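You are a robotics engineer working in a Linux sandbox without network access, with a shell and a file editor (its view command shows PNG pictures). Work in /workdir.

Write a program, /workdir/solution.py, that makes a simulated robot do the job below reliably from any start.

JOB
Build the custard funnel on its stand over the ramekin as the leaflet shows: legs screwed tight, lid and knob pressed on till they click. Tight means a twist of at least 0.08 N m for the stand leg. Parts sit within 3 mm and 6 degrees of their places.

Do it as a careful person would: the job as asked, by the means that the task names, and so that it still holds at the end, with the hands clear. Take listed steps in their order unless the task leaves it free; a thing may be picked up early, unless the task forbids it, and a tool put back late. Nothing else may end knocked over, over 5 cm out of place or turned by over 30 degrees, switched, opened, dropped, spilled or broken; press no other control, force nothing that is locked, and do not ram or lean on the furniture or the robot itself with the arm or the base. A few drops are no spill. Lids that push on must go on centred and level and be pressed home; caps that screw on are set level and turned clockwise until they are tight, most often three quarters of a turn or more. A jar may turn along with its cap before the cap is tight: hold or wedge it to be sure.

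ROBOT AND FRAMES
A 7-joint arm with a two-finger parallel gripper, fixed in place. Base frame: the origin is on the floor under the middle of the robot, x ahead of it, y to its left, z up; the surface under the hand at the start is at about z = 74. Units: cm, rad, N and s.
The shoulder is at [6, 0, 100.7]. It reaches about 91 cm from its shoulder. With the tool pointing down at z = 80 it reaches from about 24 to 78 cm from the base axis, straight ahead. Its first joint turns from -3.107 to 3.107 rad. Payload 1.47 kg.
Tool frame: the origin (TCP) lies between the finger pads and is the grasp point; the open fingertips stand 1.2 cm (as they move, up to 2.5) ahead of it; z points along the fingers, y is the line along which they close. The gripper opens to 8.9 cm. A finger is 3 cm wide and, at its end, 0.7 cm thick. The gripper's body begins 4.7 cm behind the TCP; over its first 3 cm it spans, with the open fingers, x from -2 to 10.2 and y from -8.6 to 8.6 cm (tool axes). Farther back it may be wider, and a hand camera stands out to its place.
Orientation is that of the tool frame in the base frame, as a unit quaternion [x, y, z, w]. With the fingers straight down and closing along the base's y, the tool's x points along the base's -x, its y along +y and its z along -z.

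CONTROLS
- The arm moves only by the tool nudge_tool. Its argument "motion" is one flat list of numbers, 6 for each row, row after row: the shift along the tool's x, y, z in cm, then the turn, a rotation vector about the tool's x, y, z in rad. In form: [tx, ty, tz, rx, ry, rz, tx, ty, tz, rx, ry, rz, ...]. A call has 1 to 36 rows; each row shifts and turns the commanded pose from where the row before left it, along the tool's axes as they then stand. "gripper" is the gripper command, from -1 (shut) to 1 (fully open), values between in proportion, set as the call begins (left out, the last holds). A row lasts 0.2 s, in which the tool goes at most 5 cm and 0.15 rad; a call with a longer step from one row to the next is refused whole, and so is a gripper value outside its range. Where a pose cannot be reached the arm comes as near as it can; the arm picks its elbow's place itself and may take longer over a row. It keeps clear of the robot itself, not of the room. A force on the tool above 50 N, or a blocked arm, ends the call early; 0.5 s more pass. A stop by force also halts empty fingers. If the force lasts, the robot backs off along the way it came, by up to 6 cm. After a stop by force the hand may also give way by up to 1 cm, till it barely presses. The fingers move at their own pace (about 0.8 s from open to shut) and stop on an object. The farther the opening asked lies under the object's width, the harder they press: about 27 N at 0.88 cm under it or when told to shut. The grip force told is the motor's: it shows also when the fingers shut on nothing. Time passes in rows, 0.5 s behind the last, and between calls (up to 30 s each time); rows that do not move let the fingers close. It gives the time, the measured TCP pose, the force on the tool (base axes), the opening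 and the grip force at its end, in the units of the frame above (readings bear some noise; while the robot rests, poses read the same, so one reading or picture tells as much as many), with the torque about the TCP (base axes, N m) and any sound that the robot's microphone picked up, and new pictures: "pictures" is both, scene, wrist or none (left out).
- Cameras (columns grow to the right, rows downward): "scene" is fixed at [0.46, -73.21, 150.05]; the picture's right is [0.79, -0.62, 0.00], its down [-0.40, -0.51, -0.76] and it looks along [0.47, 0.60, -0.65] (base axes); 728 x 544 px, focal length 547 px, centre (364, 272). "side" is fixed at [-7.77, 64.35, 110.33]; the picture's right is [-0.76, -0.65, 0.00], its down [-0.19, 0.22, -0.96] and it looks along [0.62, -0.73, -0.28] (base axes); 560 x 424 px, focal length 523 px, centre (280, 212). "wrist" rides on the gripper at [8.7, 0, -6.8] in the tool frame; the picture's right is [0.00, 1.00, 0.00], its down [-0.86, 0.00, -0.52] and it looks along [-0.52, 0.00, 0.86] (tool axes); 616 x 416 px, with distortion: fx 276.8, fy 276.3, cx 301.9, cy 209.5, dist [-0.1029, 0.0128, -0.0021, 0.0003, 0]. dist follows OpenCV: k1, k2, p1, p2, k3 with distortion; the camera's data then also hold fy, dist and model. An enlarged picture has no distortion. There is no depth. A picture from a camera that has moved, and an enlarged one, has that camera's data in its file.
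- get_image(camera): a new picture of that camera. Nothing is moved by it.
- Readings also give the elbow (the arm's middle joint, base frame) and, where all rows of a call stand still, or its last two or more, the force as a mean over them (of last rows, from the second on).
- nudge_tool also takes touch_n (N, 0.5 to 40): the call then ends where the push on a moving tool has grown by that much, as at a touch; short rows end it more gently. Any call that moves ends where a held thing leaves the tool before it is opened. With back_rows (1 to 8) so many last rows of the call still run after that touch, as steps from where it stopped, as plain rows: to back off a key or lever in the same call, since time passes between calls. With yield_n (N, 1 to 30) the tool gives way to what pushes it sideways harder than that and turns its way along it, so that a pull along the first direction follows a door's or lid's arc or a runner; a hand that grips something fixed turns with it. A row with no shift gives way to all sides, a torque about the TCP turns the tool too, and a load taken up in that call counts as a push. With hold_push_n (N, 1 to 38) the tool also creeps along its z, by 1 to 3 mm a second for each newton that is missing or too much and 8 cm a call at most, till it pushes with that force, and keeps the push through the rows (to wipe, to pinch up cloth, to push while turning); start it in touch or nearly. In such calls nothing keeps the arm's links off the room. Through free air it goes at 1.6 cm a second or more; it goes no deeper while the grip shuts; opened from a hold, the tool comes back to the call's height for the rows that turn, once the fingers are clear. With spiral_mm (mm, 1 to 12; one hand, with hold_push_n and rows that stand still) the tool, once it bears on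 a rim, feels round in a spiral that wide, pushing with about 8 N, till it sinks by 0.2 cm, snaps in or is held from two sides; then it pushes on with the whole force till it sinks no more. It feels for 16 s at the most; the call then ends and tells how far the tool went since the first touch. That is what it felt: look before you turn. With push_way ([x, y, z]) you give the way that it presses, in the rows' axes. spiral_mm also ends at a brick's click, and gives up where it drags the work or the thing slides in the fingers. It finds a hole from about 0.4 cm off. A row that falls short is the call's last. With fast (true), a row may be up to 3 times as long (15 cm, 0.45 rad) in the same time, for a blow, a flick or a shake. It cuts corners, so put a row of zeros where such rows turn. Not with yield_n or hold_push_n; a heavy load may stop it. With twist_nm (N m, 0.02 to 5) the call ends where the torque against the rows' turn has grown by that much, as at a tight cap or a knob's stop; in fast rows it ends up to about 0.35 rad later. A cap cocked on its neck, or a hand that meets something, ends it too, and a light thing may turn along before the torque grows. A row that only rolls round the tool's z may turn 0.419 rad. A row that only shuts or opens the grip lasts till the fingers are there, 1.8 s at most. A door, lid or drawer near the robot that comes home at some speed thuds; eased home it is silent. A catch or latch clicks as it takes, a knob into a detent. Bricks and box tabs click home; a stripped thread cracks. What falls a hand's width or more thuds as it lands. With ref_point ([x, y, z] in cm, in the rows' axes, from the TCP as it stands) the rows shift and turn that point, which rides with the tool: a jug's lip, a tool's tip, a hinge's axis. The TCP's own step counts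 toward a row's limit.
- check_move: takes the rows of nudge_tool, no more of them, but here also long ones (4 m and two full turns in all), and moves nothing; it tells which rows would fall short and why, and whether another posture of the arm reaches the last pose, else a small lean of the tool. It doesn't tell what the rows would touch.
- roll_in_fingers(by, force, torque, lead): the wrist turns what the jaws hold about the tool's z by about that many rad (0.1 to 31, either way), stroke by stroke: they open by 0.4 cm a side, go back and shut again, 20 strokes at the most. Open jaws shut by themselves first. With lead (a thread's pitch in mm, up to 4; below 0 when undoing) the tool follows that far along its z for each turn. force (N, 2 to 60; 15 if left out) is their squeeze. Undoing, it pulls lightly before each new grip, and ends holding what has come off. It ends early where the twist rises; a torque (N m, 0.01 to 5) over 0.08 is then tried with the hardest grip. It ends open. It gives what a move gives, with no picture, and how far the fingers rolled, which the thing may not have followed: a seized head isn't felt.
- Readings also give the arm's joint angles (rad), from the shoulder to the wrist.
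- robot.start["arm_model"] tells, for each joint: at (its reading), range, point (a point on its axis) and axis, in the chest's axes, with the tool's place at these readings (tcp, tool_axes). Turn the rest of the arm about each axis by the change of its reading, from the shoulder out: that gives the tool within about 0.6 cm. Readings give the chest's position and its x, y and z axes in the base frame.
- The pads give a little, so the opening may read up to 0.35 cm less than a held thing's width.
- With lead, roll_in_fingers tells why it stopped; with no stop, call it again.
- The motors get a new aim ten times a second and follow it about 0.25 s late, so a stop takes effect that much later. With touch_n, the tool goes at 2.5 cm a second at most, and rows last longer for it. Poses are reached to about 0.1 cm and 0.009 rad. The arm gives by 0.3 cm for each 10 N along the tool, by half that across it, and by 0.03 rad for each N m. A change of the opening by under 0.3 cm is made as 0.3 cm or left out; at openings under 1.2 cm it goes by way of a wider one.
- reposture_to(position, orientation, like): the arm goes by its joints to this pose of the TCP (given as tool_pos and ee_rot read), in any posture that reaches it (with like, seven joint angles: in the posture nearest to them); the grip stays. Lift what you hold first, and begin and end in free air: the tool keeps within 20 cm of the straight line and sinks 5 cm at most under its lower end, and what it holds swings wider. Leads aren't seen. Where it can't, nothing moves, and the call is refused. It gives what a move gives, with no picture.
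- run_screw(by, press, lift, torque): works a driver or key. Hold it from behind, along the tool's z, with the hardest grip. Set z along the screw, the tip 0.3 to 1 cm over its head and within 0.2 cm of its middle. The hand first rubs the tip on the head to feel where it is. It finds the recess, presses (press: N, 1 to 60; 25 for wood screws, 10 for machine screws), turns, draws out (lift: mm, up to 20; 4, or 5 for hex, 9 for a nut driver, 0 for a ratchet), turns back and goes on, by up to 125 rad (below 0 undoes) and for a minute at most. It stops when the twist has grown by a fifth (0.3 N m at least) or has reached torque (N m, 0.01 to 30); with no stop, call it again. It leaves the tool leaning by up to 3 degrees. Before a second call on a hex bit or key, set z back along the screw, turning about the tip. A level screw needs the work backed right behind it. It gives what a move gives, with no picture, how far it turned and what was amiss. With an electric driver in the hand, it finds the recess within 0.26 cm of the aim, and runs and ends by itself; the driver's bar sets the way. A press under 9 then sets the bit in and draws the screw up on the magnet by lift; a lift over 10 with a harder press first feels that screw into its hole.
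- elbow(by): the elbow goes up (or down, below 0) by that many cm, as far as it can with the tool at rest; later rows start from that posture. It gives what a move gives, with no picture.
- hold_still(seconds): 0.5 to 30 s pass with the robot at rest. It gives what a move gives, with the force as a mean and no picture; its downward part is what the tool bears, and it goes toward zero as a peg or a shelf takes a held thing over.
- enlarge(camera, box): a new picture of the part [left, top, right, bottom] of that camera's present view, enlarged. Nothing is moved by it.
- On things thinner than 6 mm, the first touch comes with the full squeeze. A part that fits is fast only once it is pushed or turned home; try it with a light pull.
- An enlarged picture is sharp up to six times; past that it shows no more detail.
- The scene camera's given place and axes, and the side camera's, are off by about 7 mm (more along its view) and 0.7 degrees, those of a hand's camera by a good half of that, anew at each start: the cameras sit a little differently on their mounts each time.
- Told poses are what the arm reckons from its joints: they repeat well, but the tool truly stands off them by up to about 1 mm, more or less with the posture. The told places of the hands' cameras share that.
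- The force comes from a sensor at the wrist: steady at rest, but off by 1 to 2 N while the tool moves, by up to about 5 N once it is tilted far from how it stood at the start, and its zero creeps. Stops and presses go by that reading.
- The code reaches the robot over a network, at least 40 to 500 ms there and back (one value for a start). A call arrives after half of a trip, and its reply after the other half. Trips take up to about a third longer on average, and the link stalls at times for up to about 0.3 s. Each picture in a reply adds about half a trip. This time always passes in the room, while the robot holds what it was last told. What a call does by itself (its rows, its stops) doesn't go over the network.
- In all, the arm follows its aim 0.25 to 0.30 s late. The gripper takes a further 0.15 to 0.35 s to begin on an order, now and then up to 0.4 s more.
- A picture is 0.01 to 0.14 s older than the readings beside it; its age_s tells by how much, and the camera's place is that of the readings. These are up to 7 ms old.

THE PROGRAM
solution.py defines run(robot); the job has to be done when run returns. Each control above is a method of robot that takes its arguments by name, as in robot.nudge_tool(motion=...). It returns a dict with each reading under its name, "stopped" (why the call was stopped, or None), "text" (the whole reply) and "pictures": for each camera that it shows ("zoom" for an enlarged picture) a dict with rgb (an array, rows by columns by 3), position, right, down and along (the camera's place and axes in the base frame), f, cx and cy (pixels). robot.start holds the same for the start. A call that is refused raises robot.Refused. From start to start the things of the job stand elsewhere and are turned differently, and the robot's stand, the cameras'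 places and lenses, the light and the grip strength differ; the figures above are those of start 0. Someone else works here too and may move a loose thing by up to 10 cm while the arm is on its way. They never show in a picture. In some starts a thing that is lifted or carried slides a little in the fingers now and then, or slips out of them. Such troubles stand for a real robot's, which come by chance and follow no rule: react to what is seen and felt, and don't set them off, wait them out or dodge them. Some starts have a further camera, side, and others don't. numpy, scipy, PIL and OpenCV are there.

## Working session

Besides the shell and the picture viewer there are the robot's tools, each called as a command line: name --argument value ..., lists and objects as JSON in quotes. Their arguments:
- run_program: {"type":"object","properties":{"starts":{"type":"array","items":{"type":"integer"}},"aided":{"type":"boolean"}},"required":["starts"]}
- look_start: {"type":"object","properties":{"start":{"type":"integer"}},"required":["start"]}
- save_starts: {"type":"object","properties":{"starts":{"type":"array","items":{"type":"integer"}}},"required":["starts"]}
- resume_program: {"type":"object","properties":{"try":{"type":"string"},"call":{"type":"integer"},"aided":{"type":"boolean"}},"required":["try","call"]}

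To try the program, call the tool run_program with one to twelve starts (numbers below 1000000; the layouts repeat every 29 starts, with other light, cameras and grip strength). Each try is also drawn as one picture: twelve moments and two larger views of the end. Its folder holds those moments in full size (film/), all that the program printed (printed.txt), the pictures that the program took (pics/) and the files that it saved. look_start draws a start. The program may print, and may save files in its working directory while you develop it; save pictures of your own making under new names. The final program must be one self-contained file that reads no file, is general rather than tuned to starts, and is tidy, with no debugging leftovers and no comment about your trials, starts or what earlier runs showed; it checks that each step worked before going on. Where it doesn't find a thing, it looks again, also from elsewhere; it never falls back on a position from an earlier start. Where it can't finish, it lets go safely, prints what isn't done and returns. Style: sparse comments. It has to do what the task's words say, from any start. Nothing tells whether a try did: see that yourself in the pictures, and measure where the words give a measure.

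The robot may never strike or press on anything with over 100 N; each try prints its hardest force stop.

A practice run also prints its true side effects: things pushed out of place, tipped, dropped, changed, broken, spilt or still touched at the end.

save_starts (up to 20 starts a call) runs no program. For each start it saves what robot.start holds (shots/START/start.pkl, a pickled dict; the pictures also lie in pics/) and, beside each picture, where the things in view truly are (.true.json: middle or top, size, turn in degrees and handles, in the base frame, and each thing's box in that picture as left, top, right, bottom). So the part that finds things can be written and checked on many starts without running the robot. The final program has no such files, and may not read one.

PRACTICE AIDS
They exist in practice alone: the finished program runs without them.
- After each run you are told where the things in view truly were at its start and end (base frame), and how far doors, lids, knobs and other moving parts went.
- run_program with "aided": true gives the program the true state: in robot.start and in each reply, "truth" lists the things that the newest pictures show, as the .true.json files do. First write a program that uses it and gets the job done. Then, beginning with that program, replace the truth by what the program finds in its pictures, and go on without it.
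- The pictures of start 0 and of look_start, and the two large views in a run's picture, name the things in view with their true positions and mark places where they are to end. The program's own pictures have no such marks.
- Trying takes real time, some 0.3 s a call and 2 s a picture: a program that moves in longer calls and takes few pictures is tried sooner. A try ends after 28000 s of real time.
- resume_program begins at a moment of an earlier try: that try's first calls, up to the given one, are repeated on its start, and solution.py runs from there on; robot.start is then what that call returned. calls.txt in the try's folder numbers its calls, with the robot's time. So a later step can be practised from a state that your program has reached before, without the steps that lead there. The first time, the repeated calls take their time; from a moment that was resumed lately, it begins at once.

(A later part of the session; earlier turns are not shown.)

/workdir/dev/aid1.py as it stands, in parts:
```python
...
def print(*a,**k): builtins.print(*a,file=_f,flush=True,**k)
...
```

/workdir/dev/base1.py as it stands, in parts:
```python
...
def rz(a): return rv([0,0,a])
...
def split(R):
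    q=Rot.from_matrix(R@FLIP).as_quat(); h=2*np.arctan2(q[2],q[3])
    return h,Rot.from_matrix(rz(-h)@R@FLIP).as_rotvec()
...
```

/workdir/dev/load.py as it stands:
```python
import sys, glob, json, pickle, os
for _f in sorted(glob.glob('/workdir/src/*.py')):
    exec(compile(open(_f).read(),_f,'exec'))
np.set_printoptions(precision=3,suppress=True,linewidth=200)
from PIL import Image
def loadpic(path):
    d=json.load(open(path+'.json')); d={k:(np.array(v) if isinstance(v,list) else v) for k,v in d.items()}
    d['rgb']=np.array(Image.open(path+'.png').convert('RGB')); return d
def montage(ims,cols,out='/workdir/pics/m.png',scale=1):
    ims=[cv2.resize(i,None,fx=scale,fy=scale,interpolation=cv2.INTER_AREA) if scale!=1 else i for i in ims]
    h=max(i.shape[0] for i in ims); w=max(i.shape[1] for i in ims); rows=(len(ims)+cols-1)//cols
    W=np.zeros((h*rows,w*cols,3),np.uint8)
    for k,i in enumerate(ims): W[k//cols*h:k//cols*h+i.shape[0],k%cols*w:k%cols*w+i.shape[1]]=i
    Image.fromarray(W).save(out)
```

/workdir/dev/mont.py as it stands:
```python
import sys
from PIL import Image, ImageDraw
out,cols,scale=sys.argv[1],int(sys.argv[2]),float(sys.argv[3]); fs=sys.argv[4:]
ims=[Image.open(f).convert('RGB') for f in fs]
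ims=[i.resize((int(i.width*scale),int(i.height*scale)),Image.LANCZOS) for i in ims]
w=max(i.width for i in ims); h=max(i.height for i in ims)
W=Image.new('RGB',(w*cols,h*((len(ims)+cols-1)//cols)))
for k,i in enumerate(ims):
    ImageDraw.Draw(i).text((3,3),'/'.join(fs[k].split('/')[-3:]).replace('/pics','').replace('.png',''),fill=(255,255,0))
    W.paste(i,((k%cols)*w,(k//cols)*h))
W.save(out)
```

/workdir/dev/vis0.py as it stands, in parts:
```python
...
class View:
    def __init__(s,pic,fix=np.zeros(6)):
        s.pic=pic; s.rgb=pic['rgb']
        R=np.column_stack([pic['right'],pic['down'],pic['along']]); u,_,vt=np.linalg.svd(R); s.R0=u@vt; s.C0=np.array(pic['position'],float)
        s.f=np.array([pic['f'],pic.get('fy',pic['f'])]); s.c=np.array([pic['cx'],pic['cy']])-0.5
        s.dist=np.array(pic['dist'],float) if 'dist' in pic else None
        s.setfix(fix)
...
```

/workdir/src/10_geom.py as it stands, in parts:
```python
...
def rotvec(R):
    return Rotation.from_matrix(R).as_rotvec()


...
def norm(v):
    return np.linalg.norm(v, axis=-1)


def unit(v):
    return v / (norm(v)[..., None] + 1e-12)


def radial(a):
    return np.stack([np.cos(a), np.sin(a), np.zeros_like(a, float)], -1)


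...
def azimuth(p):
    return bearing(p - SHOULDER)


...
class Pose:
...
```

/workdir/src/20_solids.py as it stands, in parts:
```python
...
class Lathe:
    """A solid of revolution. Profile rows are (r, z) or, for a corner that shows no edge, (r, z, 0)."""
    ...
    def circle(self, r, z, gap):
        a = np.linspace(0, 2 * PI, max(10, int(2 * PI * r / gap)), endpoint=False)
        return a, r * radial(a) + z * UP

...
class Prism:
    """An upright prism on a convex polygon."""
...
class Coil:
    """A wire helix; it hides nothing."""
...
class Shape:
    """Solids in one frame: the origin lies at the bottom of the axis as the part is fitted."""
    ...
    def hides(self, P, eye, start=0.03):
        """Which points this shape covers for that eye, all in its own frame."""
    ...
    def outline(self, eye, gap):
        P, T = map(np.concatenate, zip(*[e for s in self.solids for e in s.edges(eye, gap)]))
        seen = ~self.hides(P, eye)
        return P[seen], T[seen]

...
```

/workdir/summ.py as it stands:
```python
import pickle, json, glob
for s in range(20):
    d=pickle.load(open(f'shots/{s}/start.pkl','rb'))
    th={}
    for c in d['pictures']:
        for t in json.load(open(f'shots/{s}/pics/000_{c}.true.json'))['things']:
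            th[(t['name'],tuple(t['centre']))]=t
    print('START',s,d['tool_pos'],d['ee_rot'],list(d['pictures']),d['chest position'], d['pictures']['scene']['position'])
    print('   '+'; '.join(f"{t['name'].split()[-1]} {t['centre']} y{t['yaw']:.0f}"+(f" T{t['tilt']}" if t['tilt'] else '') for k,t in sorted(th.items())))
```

View /workdir/start0/pics/000_scene.png

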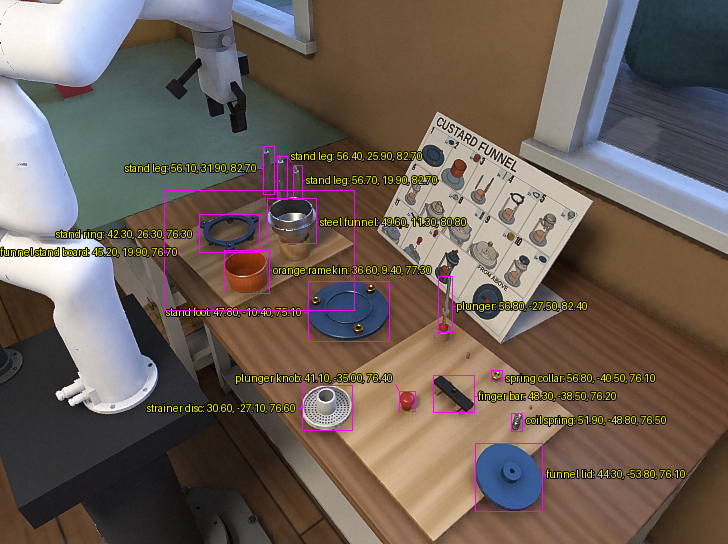

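```bash
cd /workdir && cat > /tmp/a.py <<'E'
exec(open('dev/load.py').read())
L=pickle.load(open('runs/011_start0/log.pkl','rb'))
montage([L[i]['pic']['rgb'] for i in (0,1,6,7,8,9)],2)
montage([L[i]['pic']['rgb'] for i in (10,11,12,13,14,15)],2,out='pics/m2.png')
E
python3 /tmp/a.py; python3 summ.py | head -5
```

```text
START 0 [45.96, 27.21, 102.1] [-0.001, 1.0, 0.0, 0.0] ['scene', 'wrist', 'side'] [0.0, 0.03, 100.71] [  0.46 -73.21 150.05]
   spring [51.9, -48.8, 76.5] y110; bar [48.3, -38.5, 76.2] y-90; lid [44.3, -53.8, 76.1] y7 T11; board [45.2, 19.9, 76.7] y-87; ramekin [36.6, 9.4, 77.3] y161; plunger [56.8, -27.5, 82.4] y-90; knob [41.1, -35.0, 76.4] y-78; collar [56.8, -40.5, 76.1] y-90; foot [47.8, -10.4, 75.1] y-81; leg [56.1, 31.9, 82.7] y-87; leg [56.4, 25.9, 82.7] y-87; leg [56.7, 19.9, 82.7] y-87; ring [42.3, 26.3, 76.3] y-87; funnel [49.6, 11.3, 80.8] y-87; disc [30.6, -27.1, 76.6] y51
START 1 [27.51, 41.75, 108.7] [0.0, 1.0, 0.0, 0.0] ['scene', 'wrist', 'side'] [0.0, 0.01, 100.69] [ 54.09 -30.08 156.33]
   spring [73.2, 12.9, 76.5] y96; bar [61.4, 21.1, 76.2] y-45; lid [62.8, 3.8, 76.1] y149; board [17.6, 59.4, 76.7] y-45; ramekin [16.9, 46.0, 77.3] y-45; plunger [59.6, 34.9, 82.4] y-45; knob [67.9, 32.7, 76.4] y-2; collar [68.8, 25.7, 76.1] y-45; foot [37.4, 38.5, 75.1] y10; leg [17.6, 75.7, 82.7] y-45; leg [21.9, 71.4, 82.7] y-45; leg [26.1, 67.2, 82.7] y-45; ring [11.2, 62.2, 76.3] y-45; funnel [26.7, 56.0, 80.8] y-45; disc [53.7, 29.3, 76.6] y165
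START 2 [46.26, -2.09, 102.18] [-0.001, 1.0, 0.0, 0.0] ['scene', 'wrist', 'side'] [0.0, 0.0, 100.72] [ 75.32 -74.06 152.52]Exception ignored on flushing sys.stdout:
BrokenPipeError: [Errno 32] Broken pipe
```

View /workdir/pics/m.png

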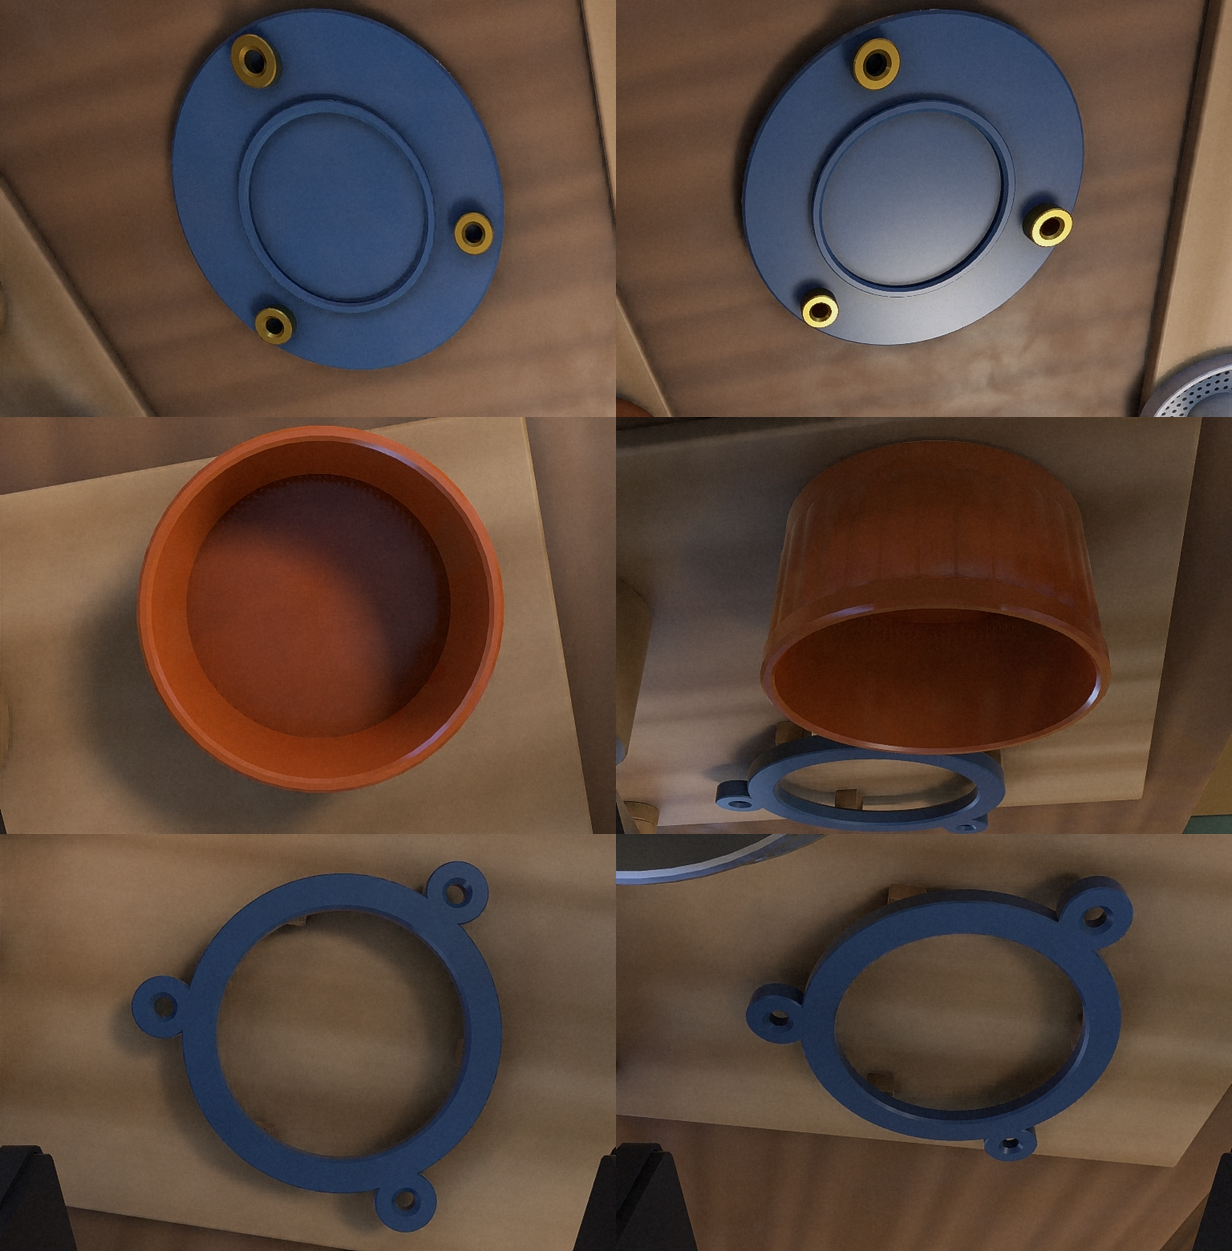

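View /workdir/pics/m2.png

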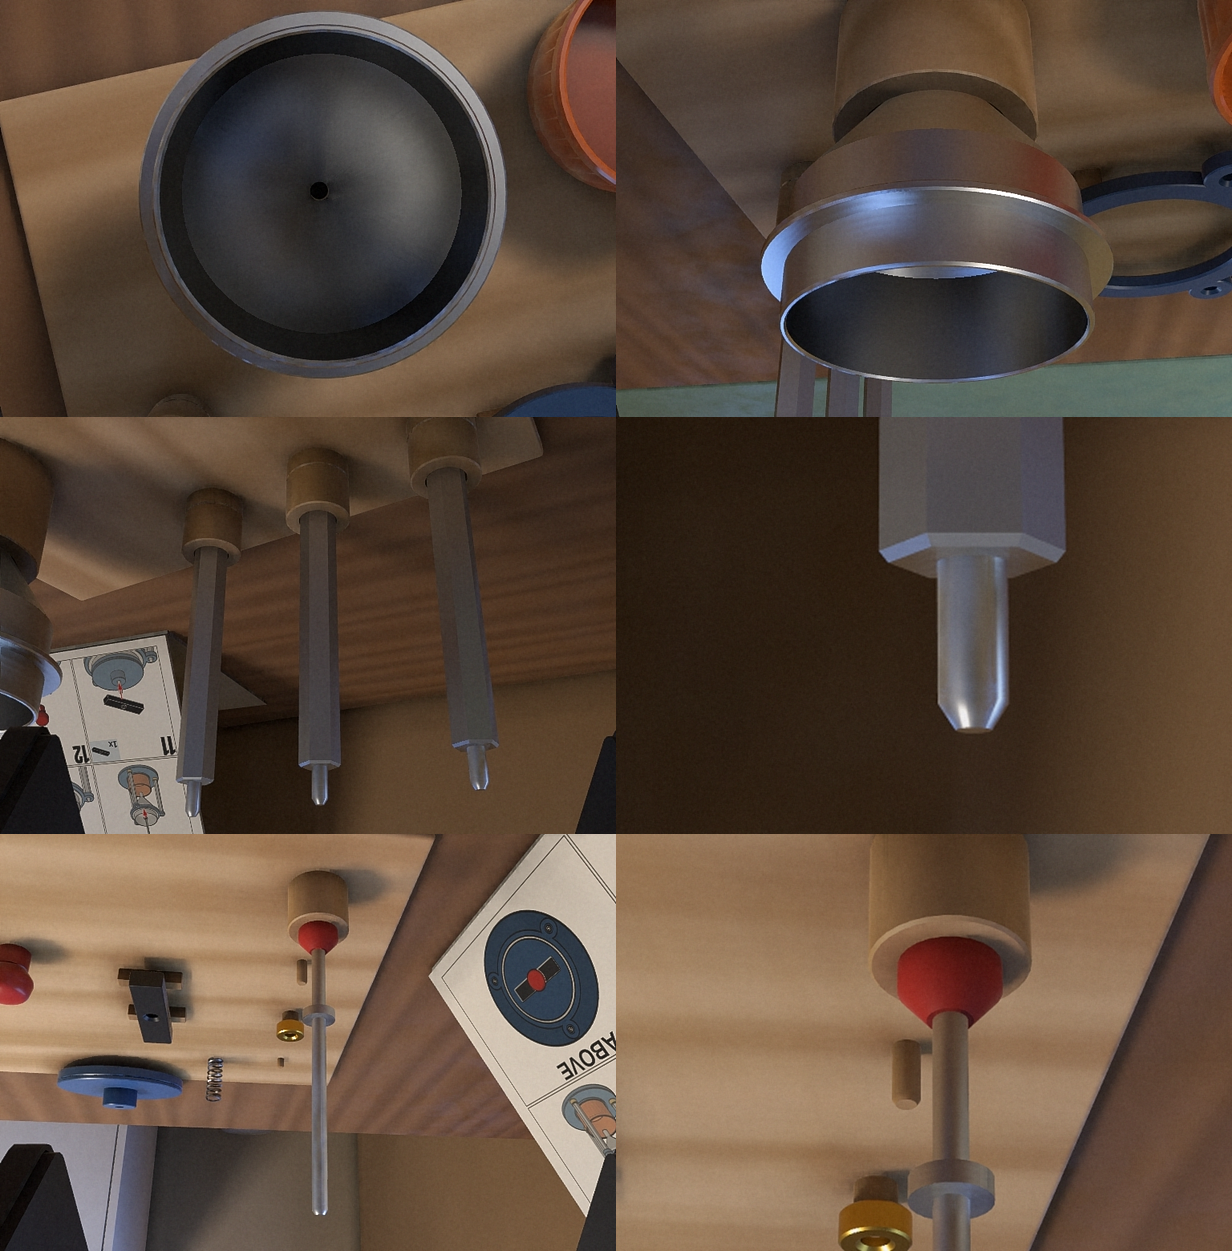

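```bash
cd /workdir && cat > /tmp/a.py <<'E'
exec(open('dev/load.py').read())
L=pickle.load(open('runs/011_start0/log.pkl','rb'))
montage([L[i]['pic']['rgb'][:,60:556] for i in (16,17,18,19,20,21,22,23,24,25,26,27)],3)
E
python3 /tmp/a.py
```

```text
(no output)
```

View /workdir/pics/m.png

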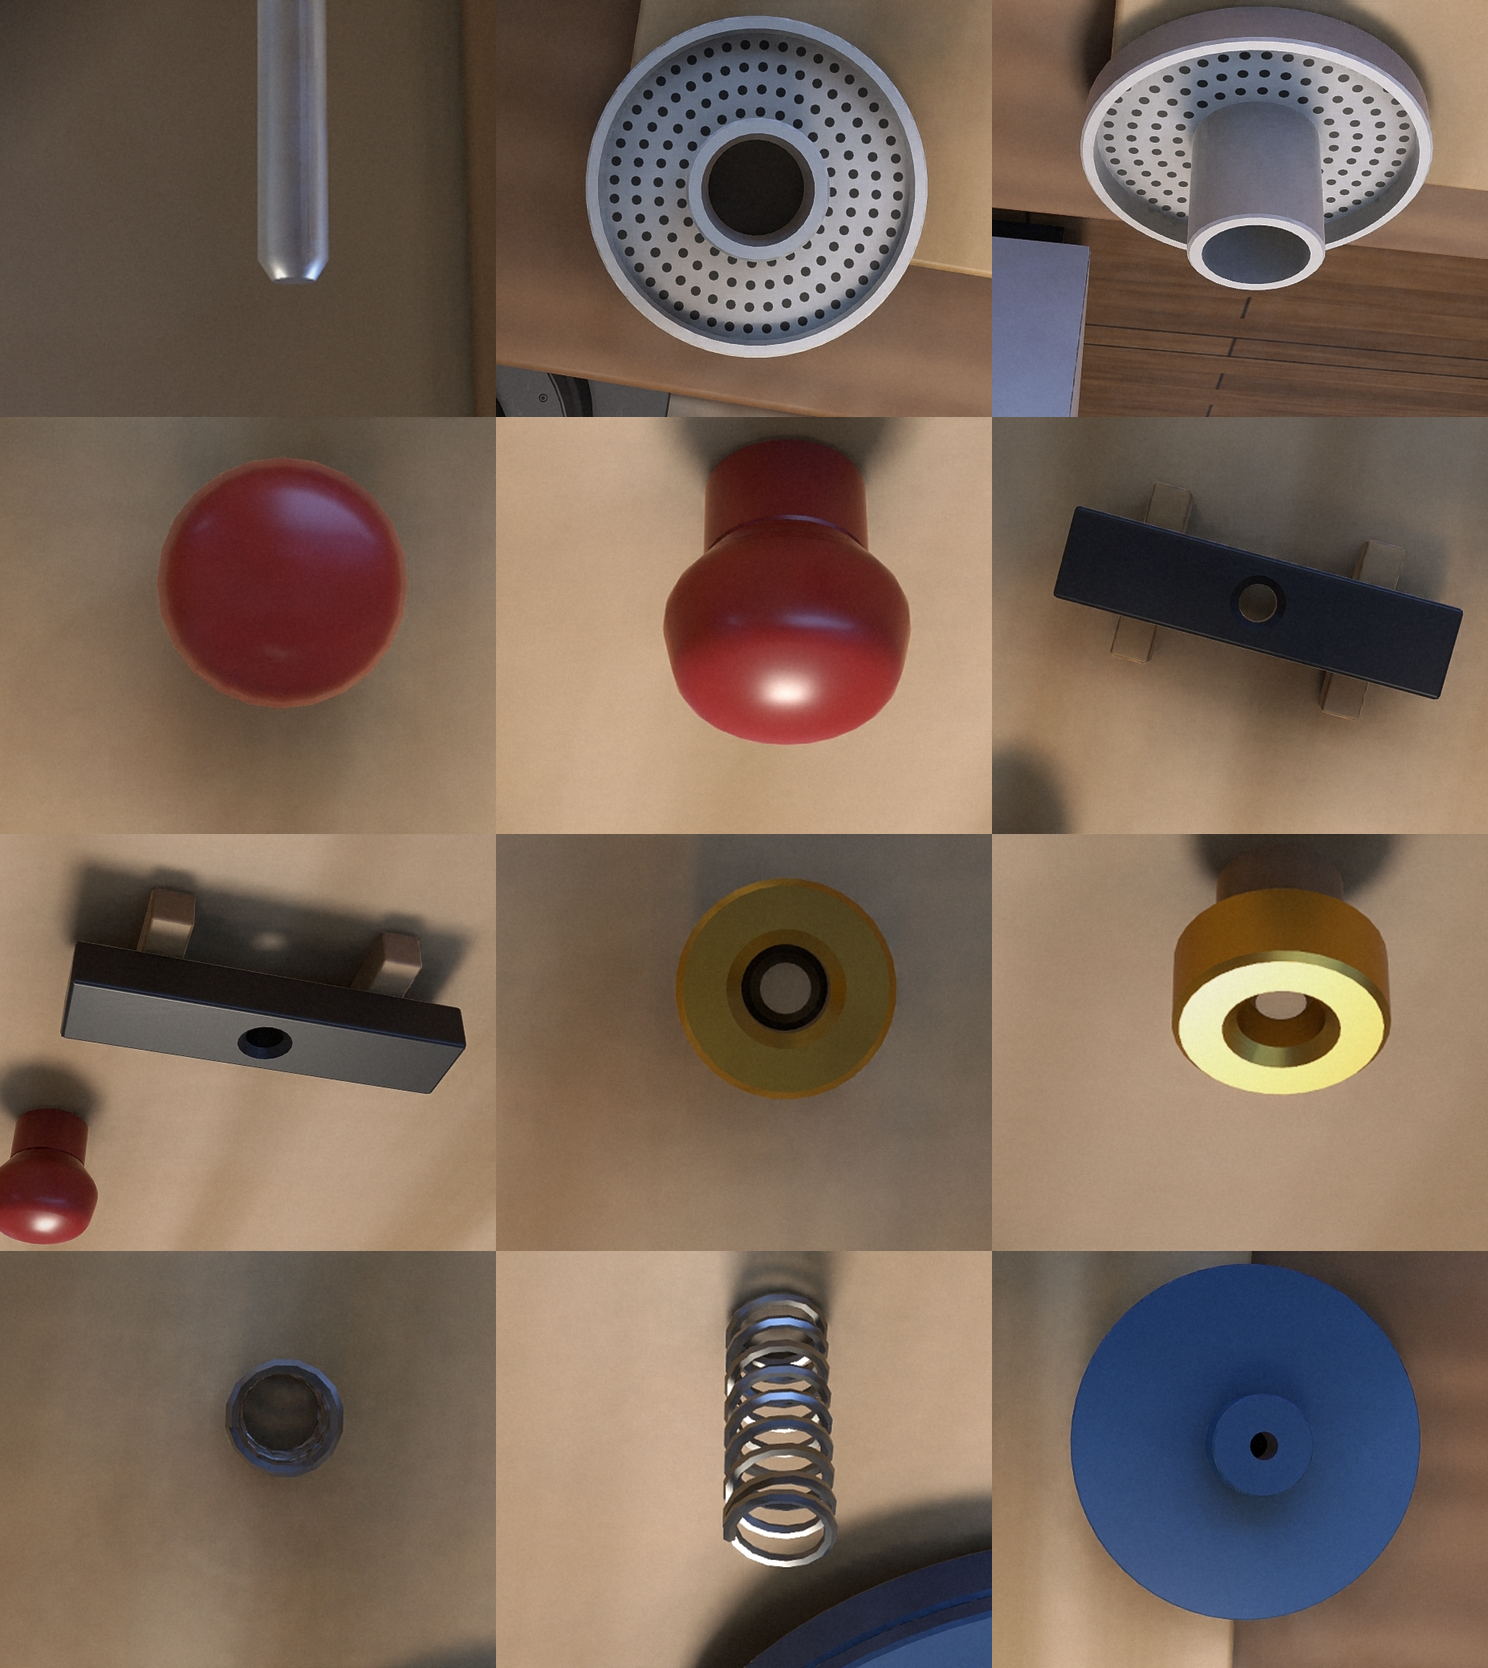

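```bash
cd /workdir && ls shots/1/pics; python3 dev/mont.py pics/m.png 4 0.5 $(for i in 1 2 3 4 5 6 7 8 9 10 11 12 13 14 15 16; do ls shots/$i/pics/*scene.png; done); cat > /tmp/a.py <<'E'
exec(open('dev/load.py').read())
for s in range(20):
    T={}
    for f in glob.glob(f'shots/{s}/pics/*.true.json'):
        d=json.load(open(f)); d=d if isinstance(d,list) else d.get('things',d)
        for t in d: T.setdefault(t['name'],t)
    F=np.array(T['stand foot']['centre']); 
    yaw=np.radians(T['finger bar']['yaw']) if 'finger bar' in T else np.radians(T['stand ring']['yaw'])
    o=[]
    for n in ('funnel leaflet','funnel stand board','funnel valve board','plunger','spring collar','steel funnel'):
        if n in T: o.append(f"{n.split()[-2 if 'board' in n else -1]} {np.round((rz(-yaw)@(np.array(T[n]['centre'])-F))[:2],0)} {T[n]['yaw']-np.degrees(yaw):.0f}")
    st=pickle.load(open(f'shots/{s}/start.pkl','rb'))
    print(s,F[:2],'az %.0f r %.0f'%(np.degrees(azimuth(F)),norm((F-SHOULDER)[:2])),'start az %.0f'%np.degrees(azimuth(np.array(st['tool_pos']))),round(np.degrees(yaw)),*o)
E
python3 /tmp/a.py
```

```text
000_scene.json
000_scene.png
000_scene.true.json
000_side.json
000_side.png
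000_side.true.json
000_wrist.json
000_wrist.png
000_wrist.true.json
0 [ 47.8 -10.4] az -14 r 43 start az 34 -90 stand [-30.  -3.] 3 plunger [17.  9.] 0 collar [30.  9.] 0 funnel [-22.   2.] 3
1 [37.4 38.5] az 51 r 50 start az 63 -45 stand [-29.   1.] 0 plunger [18. 13.] 0 collar [31. 13.] 0 funnel [-20.   5.] 0
2 [54.  -2.4] az -3 r 48 start az -3 -84 leaflet [10. 28.] -2 stand [-27.  -1.] -3 plunger [20.  4.] 0 collar [33.  4.] 0 funnel [-18.   3.] -3
3 [39.6 -4.5] az -8 r 34 start az 36 -92 stand [-26.   5.] 3 plunger [16. 18.] 0 collar [29. 18.] 0 funnel [-18.  10.] 3
4 [ 34.5 -18.5] az -33 r 34 start az 15 -90 stand [-27.   5.] -1 plunger [19. 17.] 0 collar [32. 17.] 0 funnel [-18.   9.] -1
5 [39.3 -4.2] az -7 r 34 start az -28 -86 leaflet [ 7. 34.] -9 valve [30. -1.] 0 plunger [19. 11.] 0 collar [32. 11.] 0 funnel [-19.   6.] -4
6 [ 41.8 -15.9] az -24 r 39 start az -7 -92 leaflet [-4. 27.] 1 stand [-29.  -2.] -1 plunger [17. 10.] 0 collar [30. 10.] 0 funnel [-20.   2.] -1
7 [ 40.1 -10. ] az -16 r 36 start az 9 -90 leaflet [-2. 29.] -4 stand [-30.  -0.] 1 plunger [18. 12.] 0 collar [30. 12.] 0 funnel [-21.   4.] 1
8 [ 48.7 -10.7] az -14 r 44 start az -45 -93 valve [30. -2.] 0 plunger [19.  9.] 0 collar [32.  9.] 0 funnel [-20.  -1.] 2
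9 [34.  40.8] az 56 r 49 start az 31 -47 leaflet [ 7. 28.] 10 valve [28. -2.] 0 plunger [17. 10.] 0 collar [30. 10.] 0 funnel [-19.   1.] 3
10 [ 46.  -17.2] az -23 r 44 start az -8 -90 leaflet [-10.  30.] 4 stand [-29.  -2.] 2 plunger [15. 11.] 0 collar [28. 11.] 0 funnel [-21.   2.] 2
11 [41.1 -9.8] az -16 r 36 start az 6 -90 leaflet [-4. 28.] -1 stand [-28.  -0.] -1 plunger [18. 11.] 0 collar [31. 11.] 0 funnel [-19.   3.] -1
12 [ 35.2 -15.3] az -28 r 33 start az -65 -91 valve [28.  5.] 0 plunger [17. 17.] 0 collar [30. 17.] 0 funnel [-20.   7.] -1
13 [47.1 32.4] az 38 r 52 start az 30 -43 leaflet [-7. 23.] -3 valve [28. -7.] 0 plunger [17.  5.] 0 collar [30.  5.] 0 funnel [-20.  -2.] -5
14 [51.4 27.3] az 31 r 53 start az 18 -40 plunger [19.  7.] 0 collar [32.  7.] 0 funnel [-18.   4.] -4
15 [54.7 25.6] az 28 r 55 start az 22 -42 stand [-30.  -0.] -5 valve [27. -5.] 0 plunger [16.  7.] 0 collar [29.  7.] 0 funnel [-21.   3.] -5
16 [48.3 -8.3] az -11 r 43 start az -62 -90 valve [30. -3.] 0 plunger [19.  8.] 0 collar [32.  8.] 0 funnel [-18.  -1.] -2
17 [47.9 19.7] az 25 r 46 start az 55 -48 leaflet [-8. 34.] -4 stand [-28.   0.] 8 plunger [18. 16.] 0 collar [31. 16.] 0 funnel [-20.   5.] 8
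18 [46.2 32.8] az 39 r 52 start az 23 -46 valve [30. -6.] 0 plunger [19.  6.] 0 collar [32.  6.] 0 funnel [-19.  -2.] 1
19 [57.  30.8] az 31 r 60 start az 10 -46 valve [30. -8.] 0 plunger [19.  4.] 0 collar [32.  4.] 0 funnel [-19.  -5.] 4
```

View /workdir/pics/m.png

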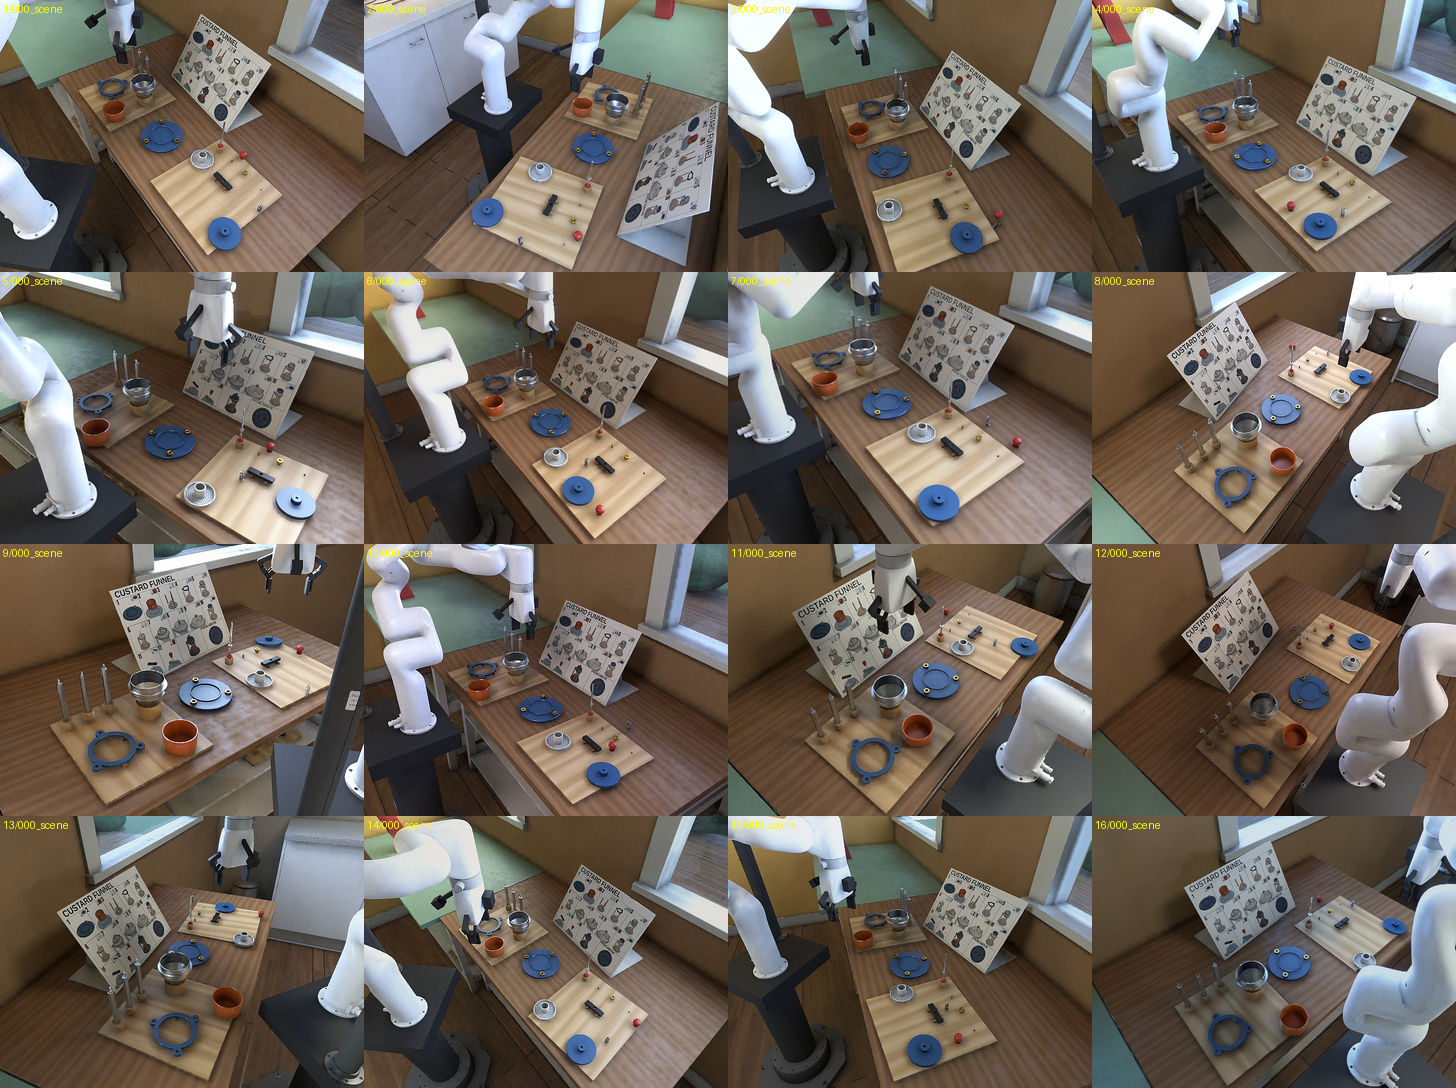

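```bash
cd /workdir && cat > src/25_parts.py <<'E'
# ---------------------------------------------------------------- the parts

COLOURS = ['steel', 'blue', 'orange', 'red', 'brass', 'white', 'black']
THIRDS = 2 * PI / 3 * np.arange(3)
LEG_SPOTS = 6.6 * radial(THIRDS)
HEXAGON = (0.808 * radial(PI / 6 + PI / 3 * np.arange(6)))[:, :2]

SHAPES = {
    'foot': Shape(
        Lathe([(0, 0), (8, 0), (8, 1.1, 0), (7.9, 1.2), (4.7, 1.2), (4.7, 1.6), (4.3, 1.6), (4.3, 1.2), (0, 1.2)], 'blue'),
        *[Lathe([(0.4, 1.2), (0.95, 1.2), (0.95, 2.2), (0.56, 2.2), (0.4, 2.05)], 'brass', at) for at in LEG_SPOTS]),
    'ramekin': Shape(
        Lathe([(0, 0), (3.9, 0), (4.2, 4.2, 0), (4.3, 4.3, 0), (4.3, 4.7, 0), (4.2, 4.8, 0), (3.95, 4.8), (3.6, 0.5),
               (0, 0.5)], 'orange')),
    'leg': Shape(
        Lathe([(0, 0), (0.3, 0), (0.4, 0.1, 0), (0.4, 0.8, 0), (0, 0.8)], 'steel'),
        Prism(HEXAGON, 0.8, 14, 'steel'),
        Lathe([(0, 14), (0.3, 14), (0.3, 15.1, 0), (0.15, 15.4), (0, 15.4)], 'steel')),
    'ring': Shape(
        Lathe([(4.5, 0), (5.8, 0), (5.8, 0.8), (4.5, 0.8)], 'blue'),
        *[Lathe([(0.35, 0), (1.1, 0), (1.1, 0.8), (0.55, 0.8), (0.35, 0.6)], 'blue', at) for at in LEG_SPOTS]),
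    'funnel': Shape(
        Lathe([(0.3, 0), (0.6, 0), (4.4, 6.5), (4.4, 9.2), (5.2, 9.2), (5.2, 9.4), (4.5, 9.4), (4.5, 11.2), (4.25, 11.2),
               (4.25, 6.5)], 'steel')),
    'plunger': Shape(
        Lathe([(0, 0), (0.3, 0), (0.9, 2.2, 0), (0.9, 2.8, 0), (0.3, 3.8), (0, 3.8)], 'red'),
        Lathe([(0, 3.8), (0.3, 3.8), (0.3, 6.6), (0.7, 6.6), (0.7, 6.9), (0.3, 6.9), (0.3, 14.7, 0), (0.18, 14.9),
               (0, 14.9)], 'steel')),
    'strainer': Shape(
        Lathe([(1.2, 0), (4.1, 0), (4.1, 0.9), (3.85, 0.9), (3.85, 0.2), (1.5, 0.2), (1.5, 3.5), (1.2, 3.5)], 'white')),
    'spring': Shape(Coil(0.53, 0.06, 3.2, 8.5, 'steel')),
    'collar': Shape(
        Lathe([(0.35, 0), (0.9, 0), (0.9, 0.75, 0), (0.85, 0.8), (0.49, 0.8), (0.35, 0.66)], 'brass')),
    'lid': Shape(
        Lathe([(0.35, 0), (4.85, 0), (4.85, 1.0), (1.3, 1.0), (1.3, 2.4), (0.35, 2.4)], 'blue')),
    'bar': Shape(box(-3.8, 3.8, -0.9, 0.9, 0, 1, 'black')),
    'knob': Shape(
        Lathe([(0, 0), (0.95, 0), (0.95, 1.3), (1.35, 2.0, 0), (1.25, 2.6, 0), (0.8, 3, 0), (0, 3)], 'red')),
}


E
cat > src/30_vision.py <<'E'
# ---------------------------------------------------------------- pictures

def sample(image, uv, how=cv2.INTER_LINEAR):
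    uv = uv.astype(np.float32)
    return cv2.remap(image, uv[..., 0], uv[..., 1], how)


class Shot:
    """One picture with its camera; `fix` corrects the told place of the camera."""

    def __init__(self, picture, fix=Pose(), covers=()):
        self.rgb = picture['rgb']
        u, _, vt = np.linalg.svd(np.column_stack([picture[k] for k in ('right', 'down', 'along')]))
        self.told = Pose(picture['position'], u @ vt)
        self.camera = self.told @ fix
        self.f = np.array([picture['f'], picture.get('fy', picture['f'])])
        self.centre = np.array([picture['cx'], picture['cy']]) - 0.5
        self.dist = picture.get('dist')
        self.size = np.array(self.rgb.shape[1::-1])
        self.covers = list(covers)

    def project(self, P, camera=None):
        q = (camera or self.camera).inv(P)
        x = q[..., :2] / np.maximum(q[..., 2:], 0.5)
        if self.dist is not None:
            k1, k2, p1, p2 = self.dist[:4]
            a, b = np.moveaxis(np.clip(x, -2, 2), -1, 0)
            r = a * a + b * b
            x = x * (1 + k1 * r + k2 * r * r)[..., None] + np.stack(
                [2 * p1 * a * b + p2 * (r + 2 * a * a), p1 * (r + 2 * b * b) + 2 * p2 * a * b], -1)
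        return x * self.f + self.centre

    def shows(self, uv, margin=3):
        return ((uv > margin) & (uv < self.size - 1 - margin)).all(-1)

    def scale(self, p):
        """Pixels per cm at that point."""
        return self.f[0] / norm(p - self.camera.p)

    def across(self, P, T):
        t = unit(self.project(P + 0.02 * T) - self.project(P - 0.02 * T))
        return t[..., ::-1] * [1, -1]

    def clear(self, P, covers=()):
        """Which points are in the picture and behind nothing."""
        seen = self.shows(self.project(P))
        for shape, pose in (*self.covers, *covers):
            seen[seen] = ~shape.hides(pose.inv(P[seen]), pose.inv(self.camera.p), 0.1)
        return seen

    @cached_property
    def edges(self):
        """Thin edges as vectors of length 0 to 1 at twice the angle of their normal."""
        image = cv2.GaussianBlur(np.log(self.rgb + np.float32(15)), (0, 0), 0.9)
        grey = image.mean(2, keepdims=True)
        image = grey + 1.5 * (image - grey)
        gx, gy = (cv2.Sobel(image, -1, dx, 1 - dx, scale=1 / 8) for dx in (1, 0))
        double = np.dstack([(gx * gx - gy * gy).sum(2), 2 * (gx * gy).sum(2)])
        power, angle = norm(double), np.arctan2(double[..., 1], double[..., 0]) / 2
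        uv, n = np.dstack(np.indices(power.shape)[::-1]), np.dstack([np.cos(angle), np.sin(angle)])
        crest = (power >= sample(power, uv + n)) & (power >= sample(power, uv - n))
        return double * (crest / (power + max(4e-4, 8 * np.quantile(power, 0.3))))[..., None]

    @cached_property
    def colours(self):
        r, g, b = np.moveaxis(cv2.GaussianBlur(self.rgb + np.float32(4), (0, 0), 0.7), -1, 0)
        total = r + g + b

        def over(x, level, width):
            return np.clip((x - level) / width + 0.5, 0, 1)

        warm, yellow = np.log(r / g), np.log(g / b)
        maps = dict(steel=np.zeros_like(r),
                    blue=over(np.log(b / r), 0.3, 0.3),
                    orange=over(warm, 0.62, 0.2) * over(yellow, 0.35, 0.2),
                    red=over(warm, 0.72, 0.2) * over(-yellow, -0.3, 0.2),
                    brass=over(yellow, 0.62, 0.2) * over(-warm, -0.55, 0.2),
                    white=over(-np.abs(np.log(b / r) - 0.05), -0.3, 0.15) * over(total / np.median(total), 0.7, 0.3),
                    black=over(-total / np.median(total), -0.45, 0.3))
        return np.array([maps[c] for c in COLOURS], np.float32)

    def edge_along(self, uv, n, offsets):
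        """How strong an edge with normal n lies at these offsets across each point."""
        e = sample(self.edges, uv[:, None] + offsets[:, None] * n[:, None])
        aligned = e[..., 0] * (n[:, :1] ** 2 - n[:, 1:] ** 2) + e[..., 1] * 2 * n[:, :1] * n[:, 1:]
        return np.maximum(0, 4 * aligned - 3 * norm(e))


def outline_in(shot, shape, pose, covers=()):
    gap = max(shape.size / 60, 2.5 / shot.scale(pose(shape.middle)))
    P, T = shape.outline(pose.inv(shot.camera.p), gap)
    seen = shot.clear(pose(P), covers)
    return P[seen], T[seen], seen.mean()


def fit(shape, pose, shots, spread, reach, frame=None, covers=(), mount=None):
    """Draws the shape's outline onto the edges of the shots.

    spread: how far the pose may be off, as shifts and turns in `frame` (else about the shape's middle).
    reach: how far off the edges may lie at first. mount: the like of spread for the camera's own place."""
    frame = frame or Pose(pose(shape.middle))
    spread = np.r_[spread, mount or []]
    x, free = np.zeros(len(spread)), np.flatnonzero(spread)

    def state(x):
        return frame @ Pose(x[:3], rot(x[3:6])) @ frame.inv @ pose, Pose(x[6:9], rot(x[9:])) if mount else Pose()

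    for k, sigma in enumerate(np.geomspace(reach, min(reach, 0.03), 12)):
        now, fix = state(x)
        if k % 4 == 0:
            outlines = [outline_in(shot, shape, now, covers) for shot in shots]
        nudged = [state(x + 1e-4 * np.eye(len(x))[i]) for i in free]
        H, g = np.diag(spread[free] ** -2.), -x[free] / spread[free] ** 2
        for shot, (P, T, share) in zip(shots, outlines):
            if len(P) < 8:
                continue
            scale = shot.scale(now(shape.middle))
            width = max(1.0, sigma * scale)
            uv, n = shot.project(now(P), shot.camera @ fix), shot.across(now(P), T @ now.R.T)
            offsets = 0.7 * np.arange(-int(4 * width), int(4 * width) + 1)
            w = shot.edge_along(uv, n, offsets) * np.exp(-0.5 * (offsets / width) ** 2)
            miss = w @ offsets / (w.sum(1) + 1e-6)
            trust = w.sum(1) / (w.sum(1) + 0.5) * 30 * share / len(P) / ((0.02 * scale) ** 2 + (0.4 * width) ** 2)
            J = np.array([((shot.project(q(P), shot.camera @ f) - uv) * n).sum(1) / 1e-4 for q, f in nudged])
            H, g = H + J * trust @ J.T, g + J * trust @ miss
        x[free] += np.linalg.solve(H, g)
    return state(x) if mount else state(x)[0]


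E
cat >> dev/load.py <<'E'
def draw(shot,shape,pose,im=None,col=(0,255,0),covers=(),k=1):
    im=cv2.resize(shot.rgb,None,fx=k,fy=k,interpolation=cv2.INTER_CUBIC) if im is None else im
    P,T,_=outline_in(shot,shape,pose,covers)
    for u,v in (shot.project(pose(P))+0.5)*k-0.5: cv2.circle(im,(int(round(u*4)),int(round(v*4))),3,col,-1,cv2.LINE_AA,2)
    return im
NAMES={'stand foot':'foot','orange ramekin':'ramekin','stand ring':'ring','steel funnel':'funnel','plunger':'plunger','strainer disc':'strainer','coil spring':'spring','spring collar':'collar','finger bar':'bar','stand leg':'leg','funnel lid':'lid','plunger knob':'knob'}
def tpose(t):
    n=NAMES[t['name']]; y=np.radians(t['yaw']); p=np.array([*t['centre'][:2],t['foot_top_z'][0]])
    if n in('foot','ring'): y+=PI/2
    if n=='ring': p=p-0.93*radial(y)
    return Pose(p,rz(y))
E
cat > /tmp/a.py <<'E'
exec(open('dev/load.py').read())
import time
L=pickle.load(open('runs/011_start0/log.pkl','rb'))
T={}
for l in L:
    for t in l['truth']:
        if t['name'] in NAMES: T.setdefault(NAMES[t['name']],t)
shots=[Shot(l['pic']) for l in L[:6]]
t0=time.time()
pose,fix=fit(SHAPES['foot'],tpose(T['foot']),shots,[1,1,0.05,0,0,0.1],0.5,mount=[0.5]*3+[0.01]*3)
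print(time.time()-t0,pose.p,np.degrees(pose.yaw),fix.p,np.degrees(rotvec(fix.R)), pickle.load(open('dev/fix0.pkl','rb')))
shots=[Shot(l['pic'],fix) for l in L[:6]]
montage([draw(s,SHAPES['foot'],pose) for s in shots[:3]]+[np.uint8(np.dstack([norm(shots[2].edges)]*3)*255)],2)
E
python3 /tmp/a.py
```

```text
0.5797040462493896 [ 47.736 -10.396  73.999] 9.024860598983777 [-0.267  0.43   0.099] [-0.05  -0.137 -0.061] [ -0.16    0.483  -0.106  -0.002  -0.009   0.01   47.73  -10.409   0.145   6.64 ]
```

View /workdir/pics/m.png

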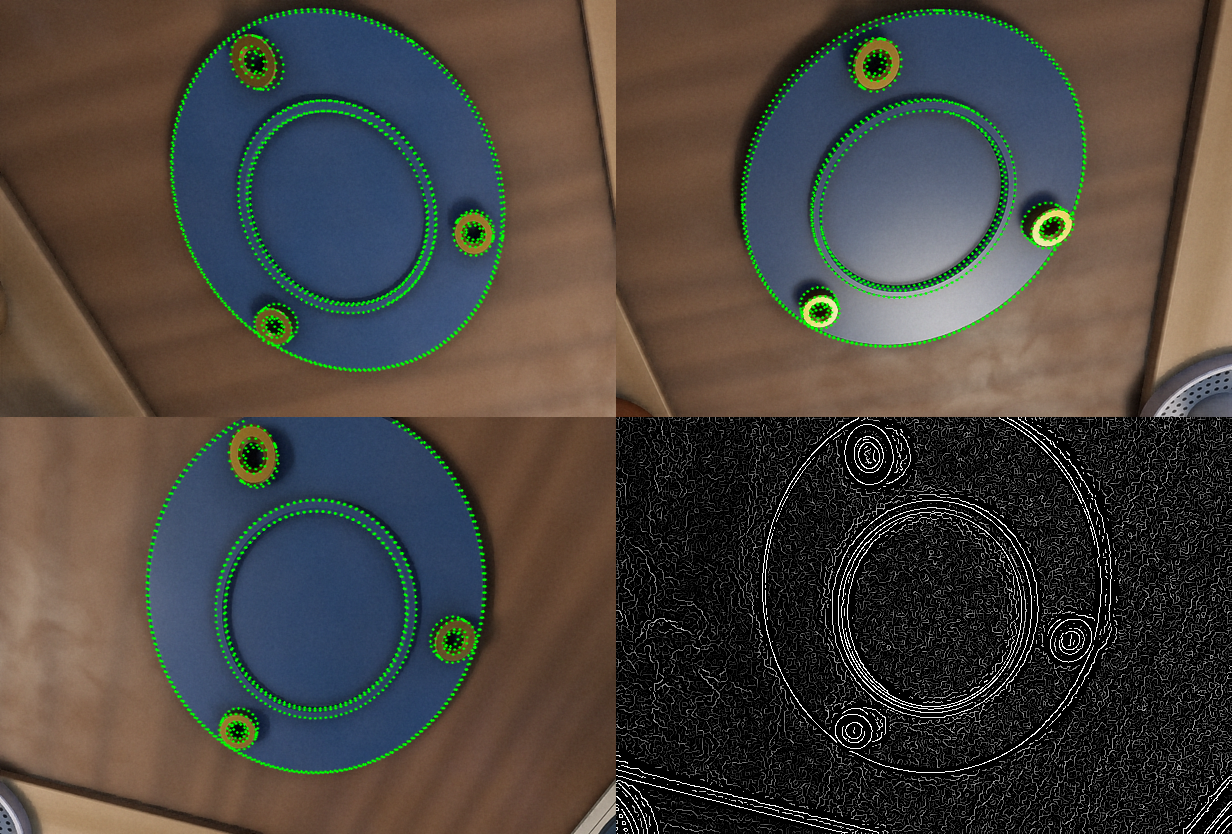

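```bash
cd /workdir && python3 - <<'E'
import re
s=open('src/30_vision.py').read()
s=s.replace("(0, 0), 0.9)\n        grey","(0, 0), 1.0)\n        grey")
s=s.replace("""        return double * (crest / (power + max(4e-4, 8 * np.quantile(power, 0.3))))[..., None]
""","""        faint = max(4e-4, 12 * np.quantile(power, 0.3)) + 0.1 * cv2.dilate(power, np.ones((7, 7)))
        return double * (crest * power / (power ** 2 + faint ** 2))[..., None]
""")
open('src/30_vision.py','w').write(s)
E
cat > /tmp/a.py <<'E'
exec(open('dev/load.py').read())
ims=[]
for r in ('009','010'):
    L=pickle.load(open(f'runs/{r}_start0/log.pkl','rb'))
    for i,l in enumerate(L):
        im=l['pic']['rgb'].copy(); cv2.putText(im,f"{r}:{i} {l['tag']}",(5,30),0,1.1,(255,255,0),2); ims.append(im)
print(len(ims))
montage(ims,6,scale=0.4)
E
python3 /tmp/a.py
```

```text
23
```

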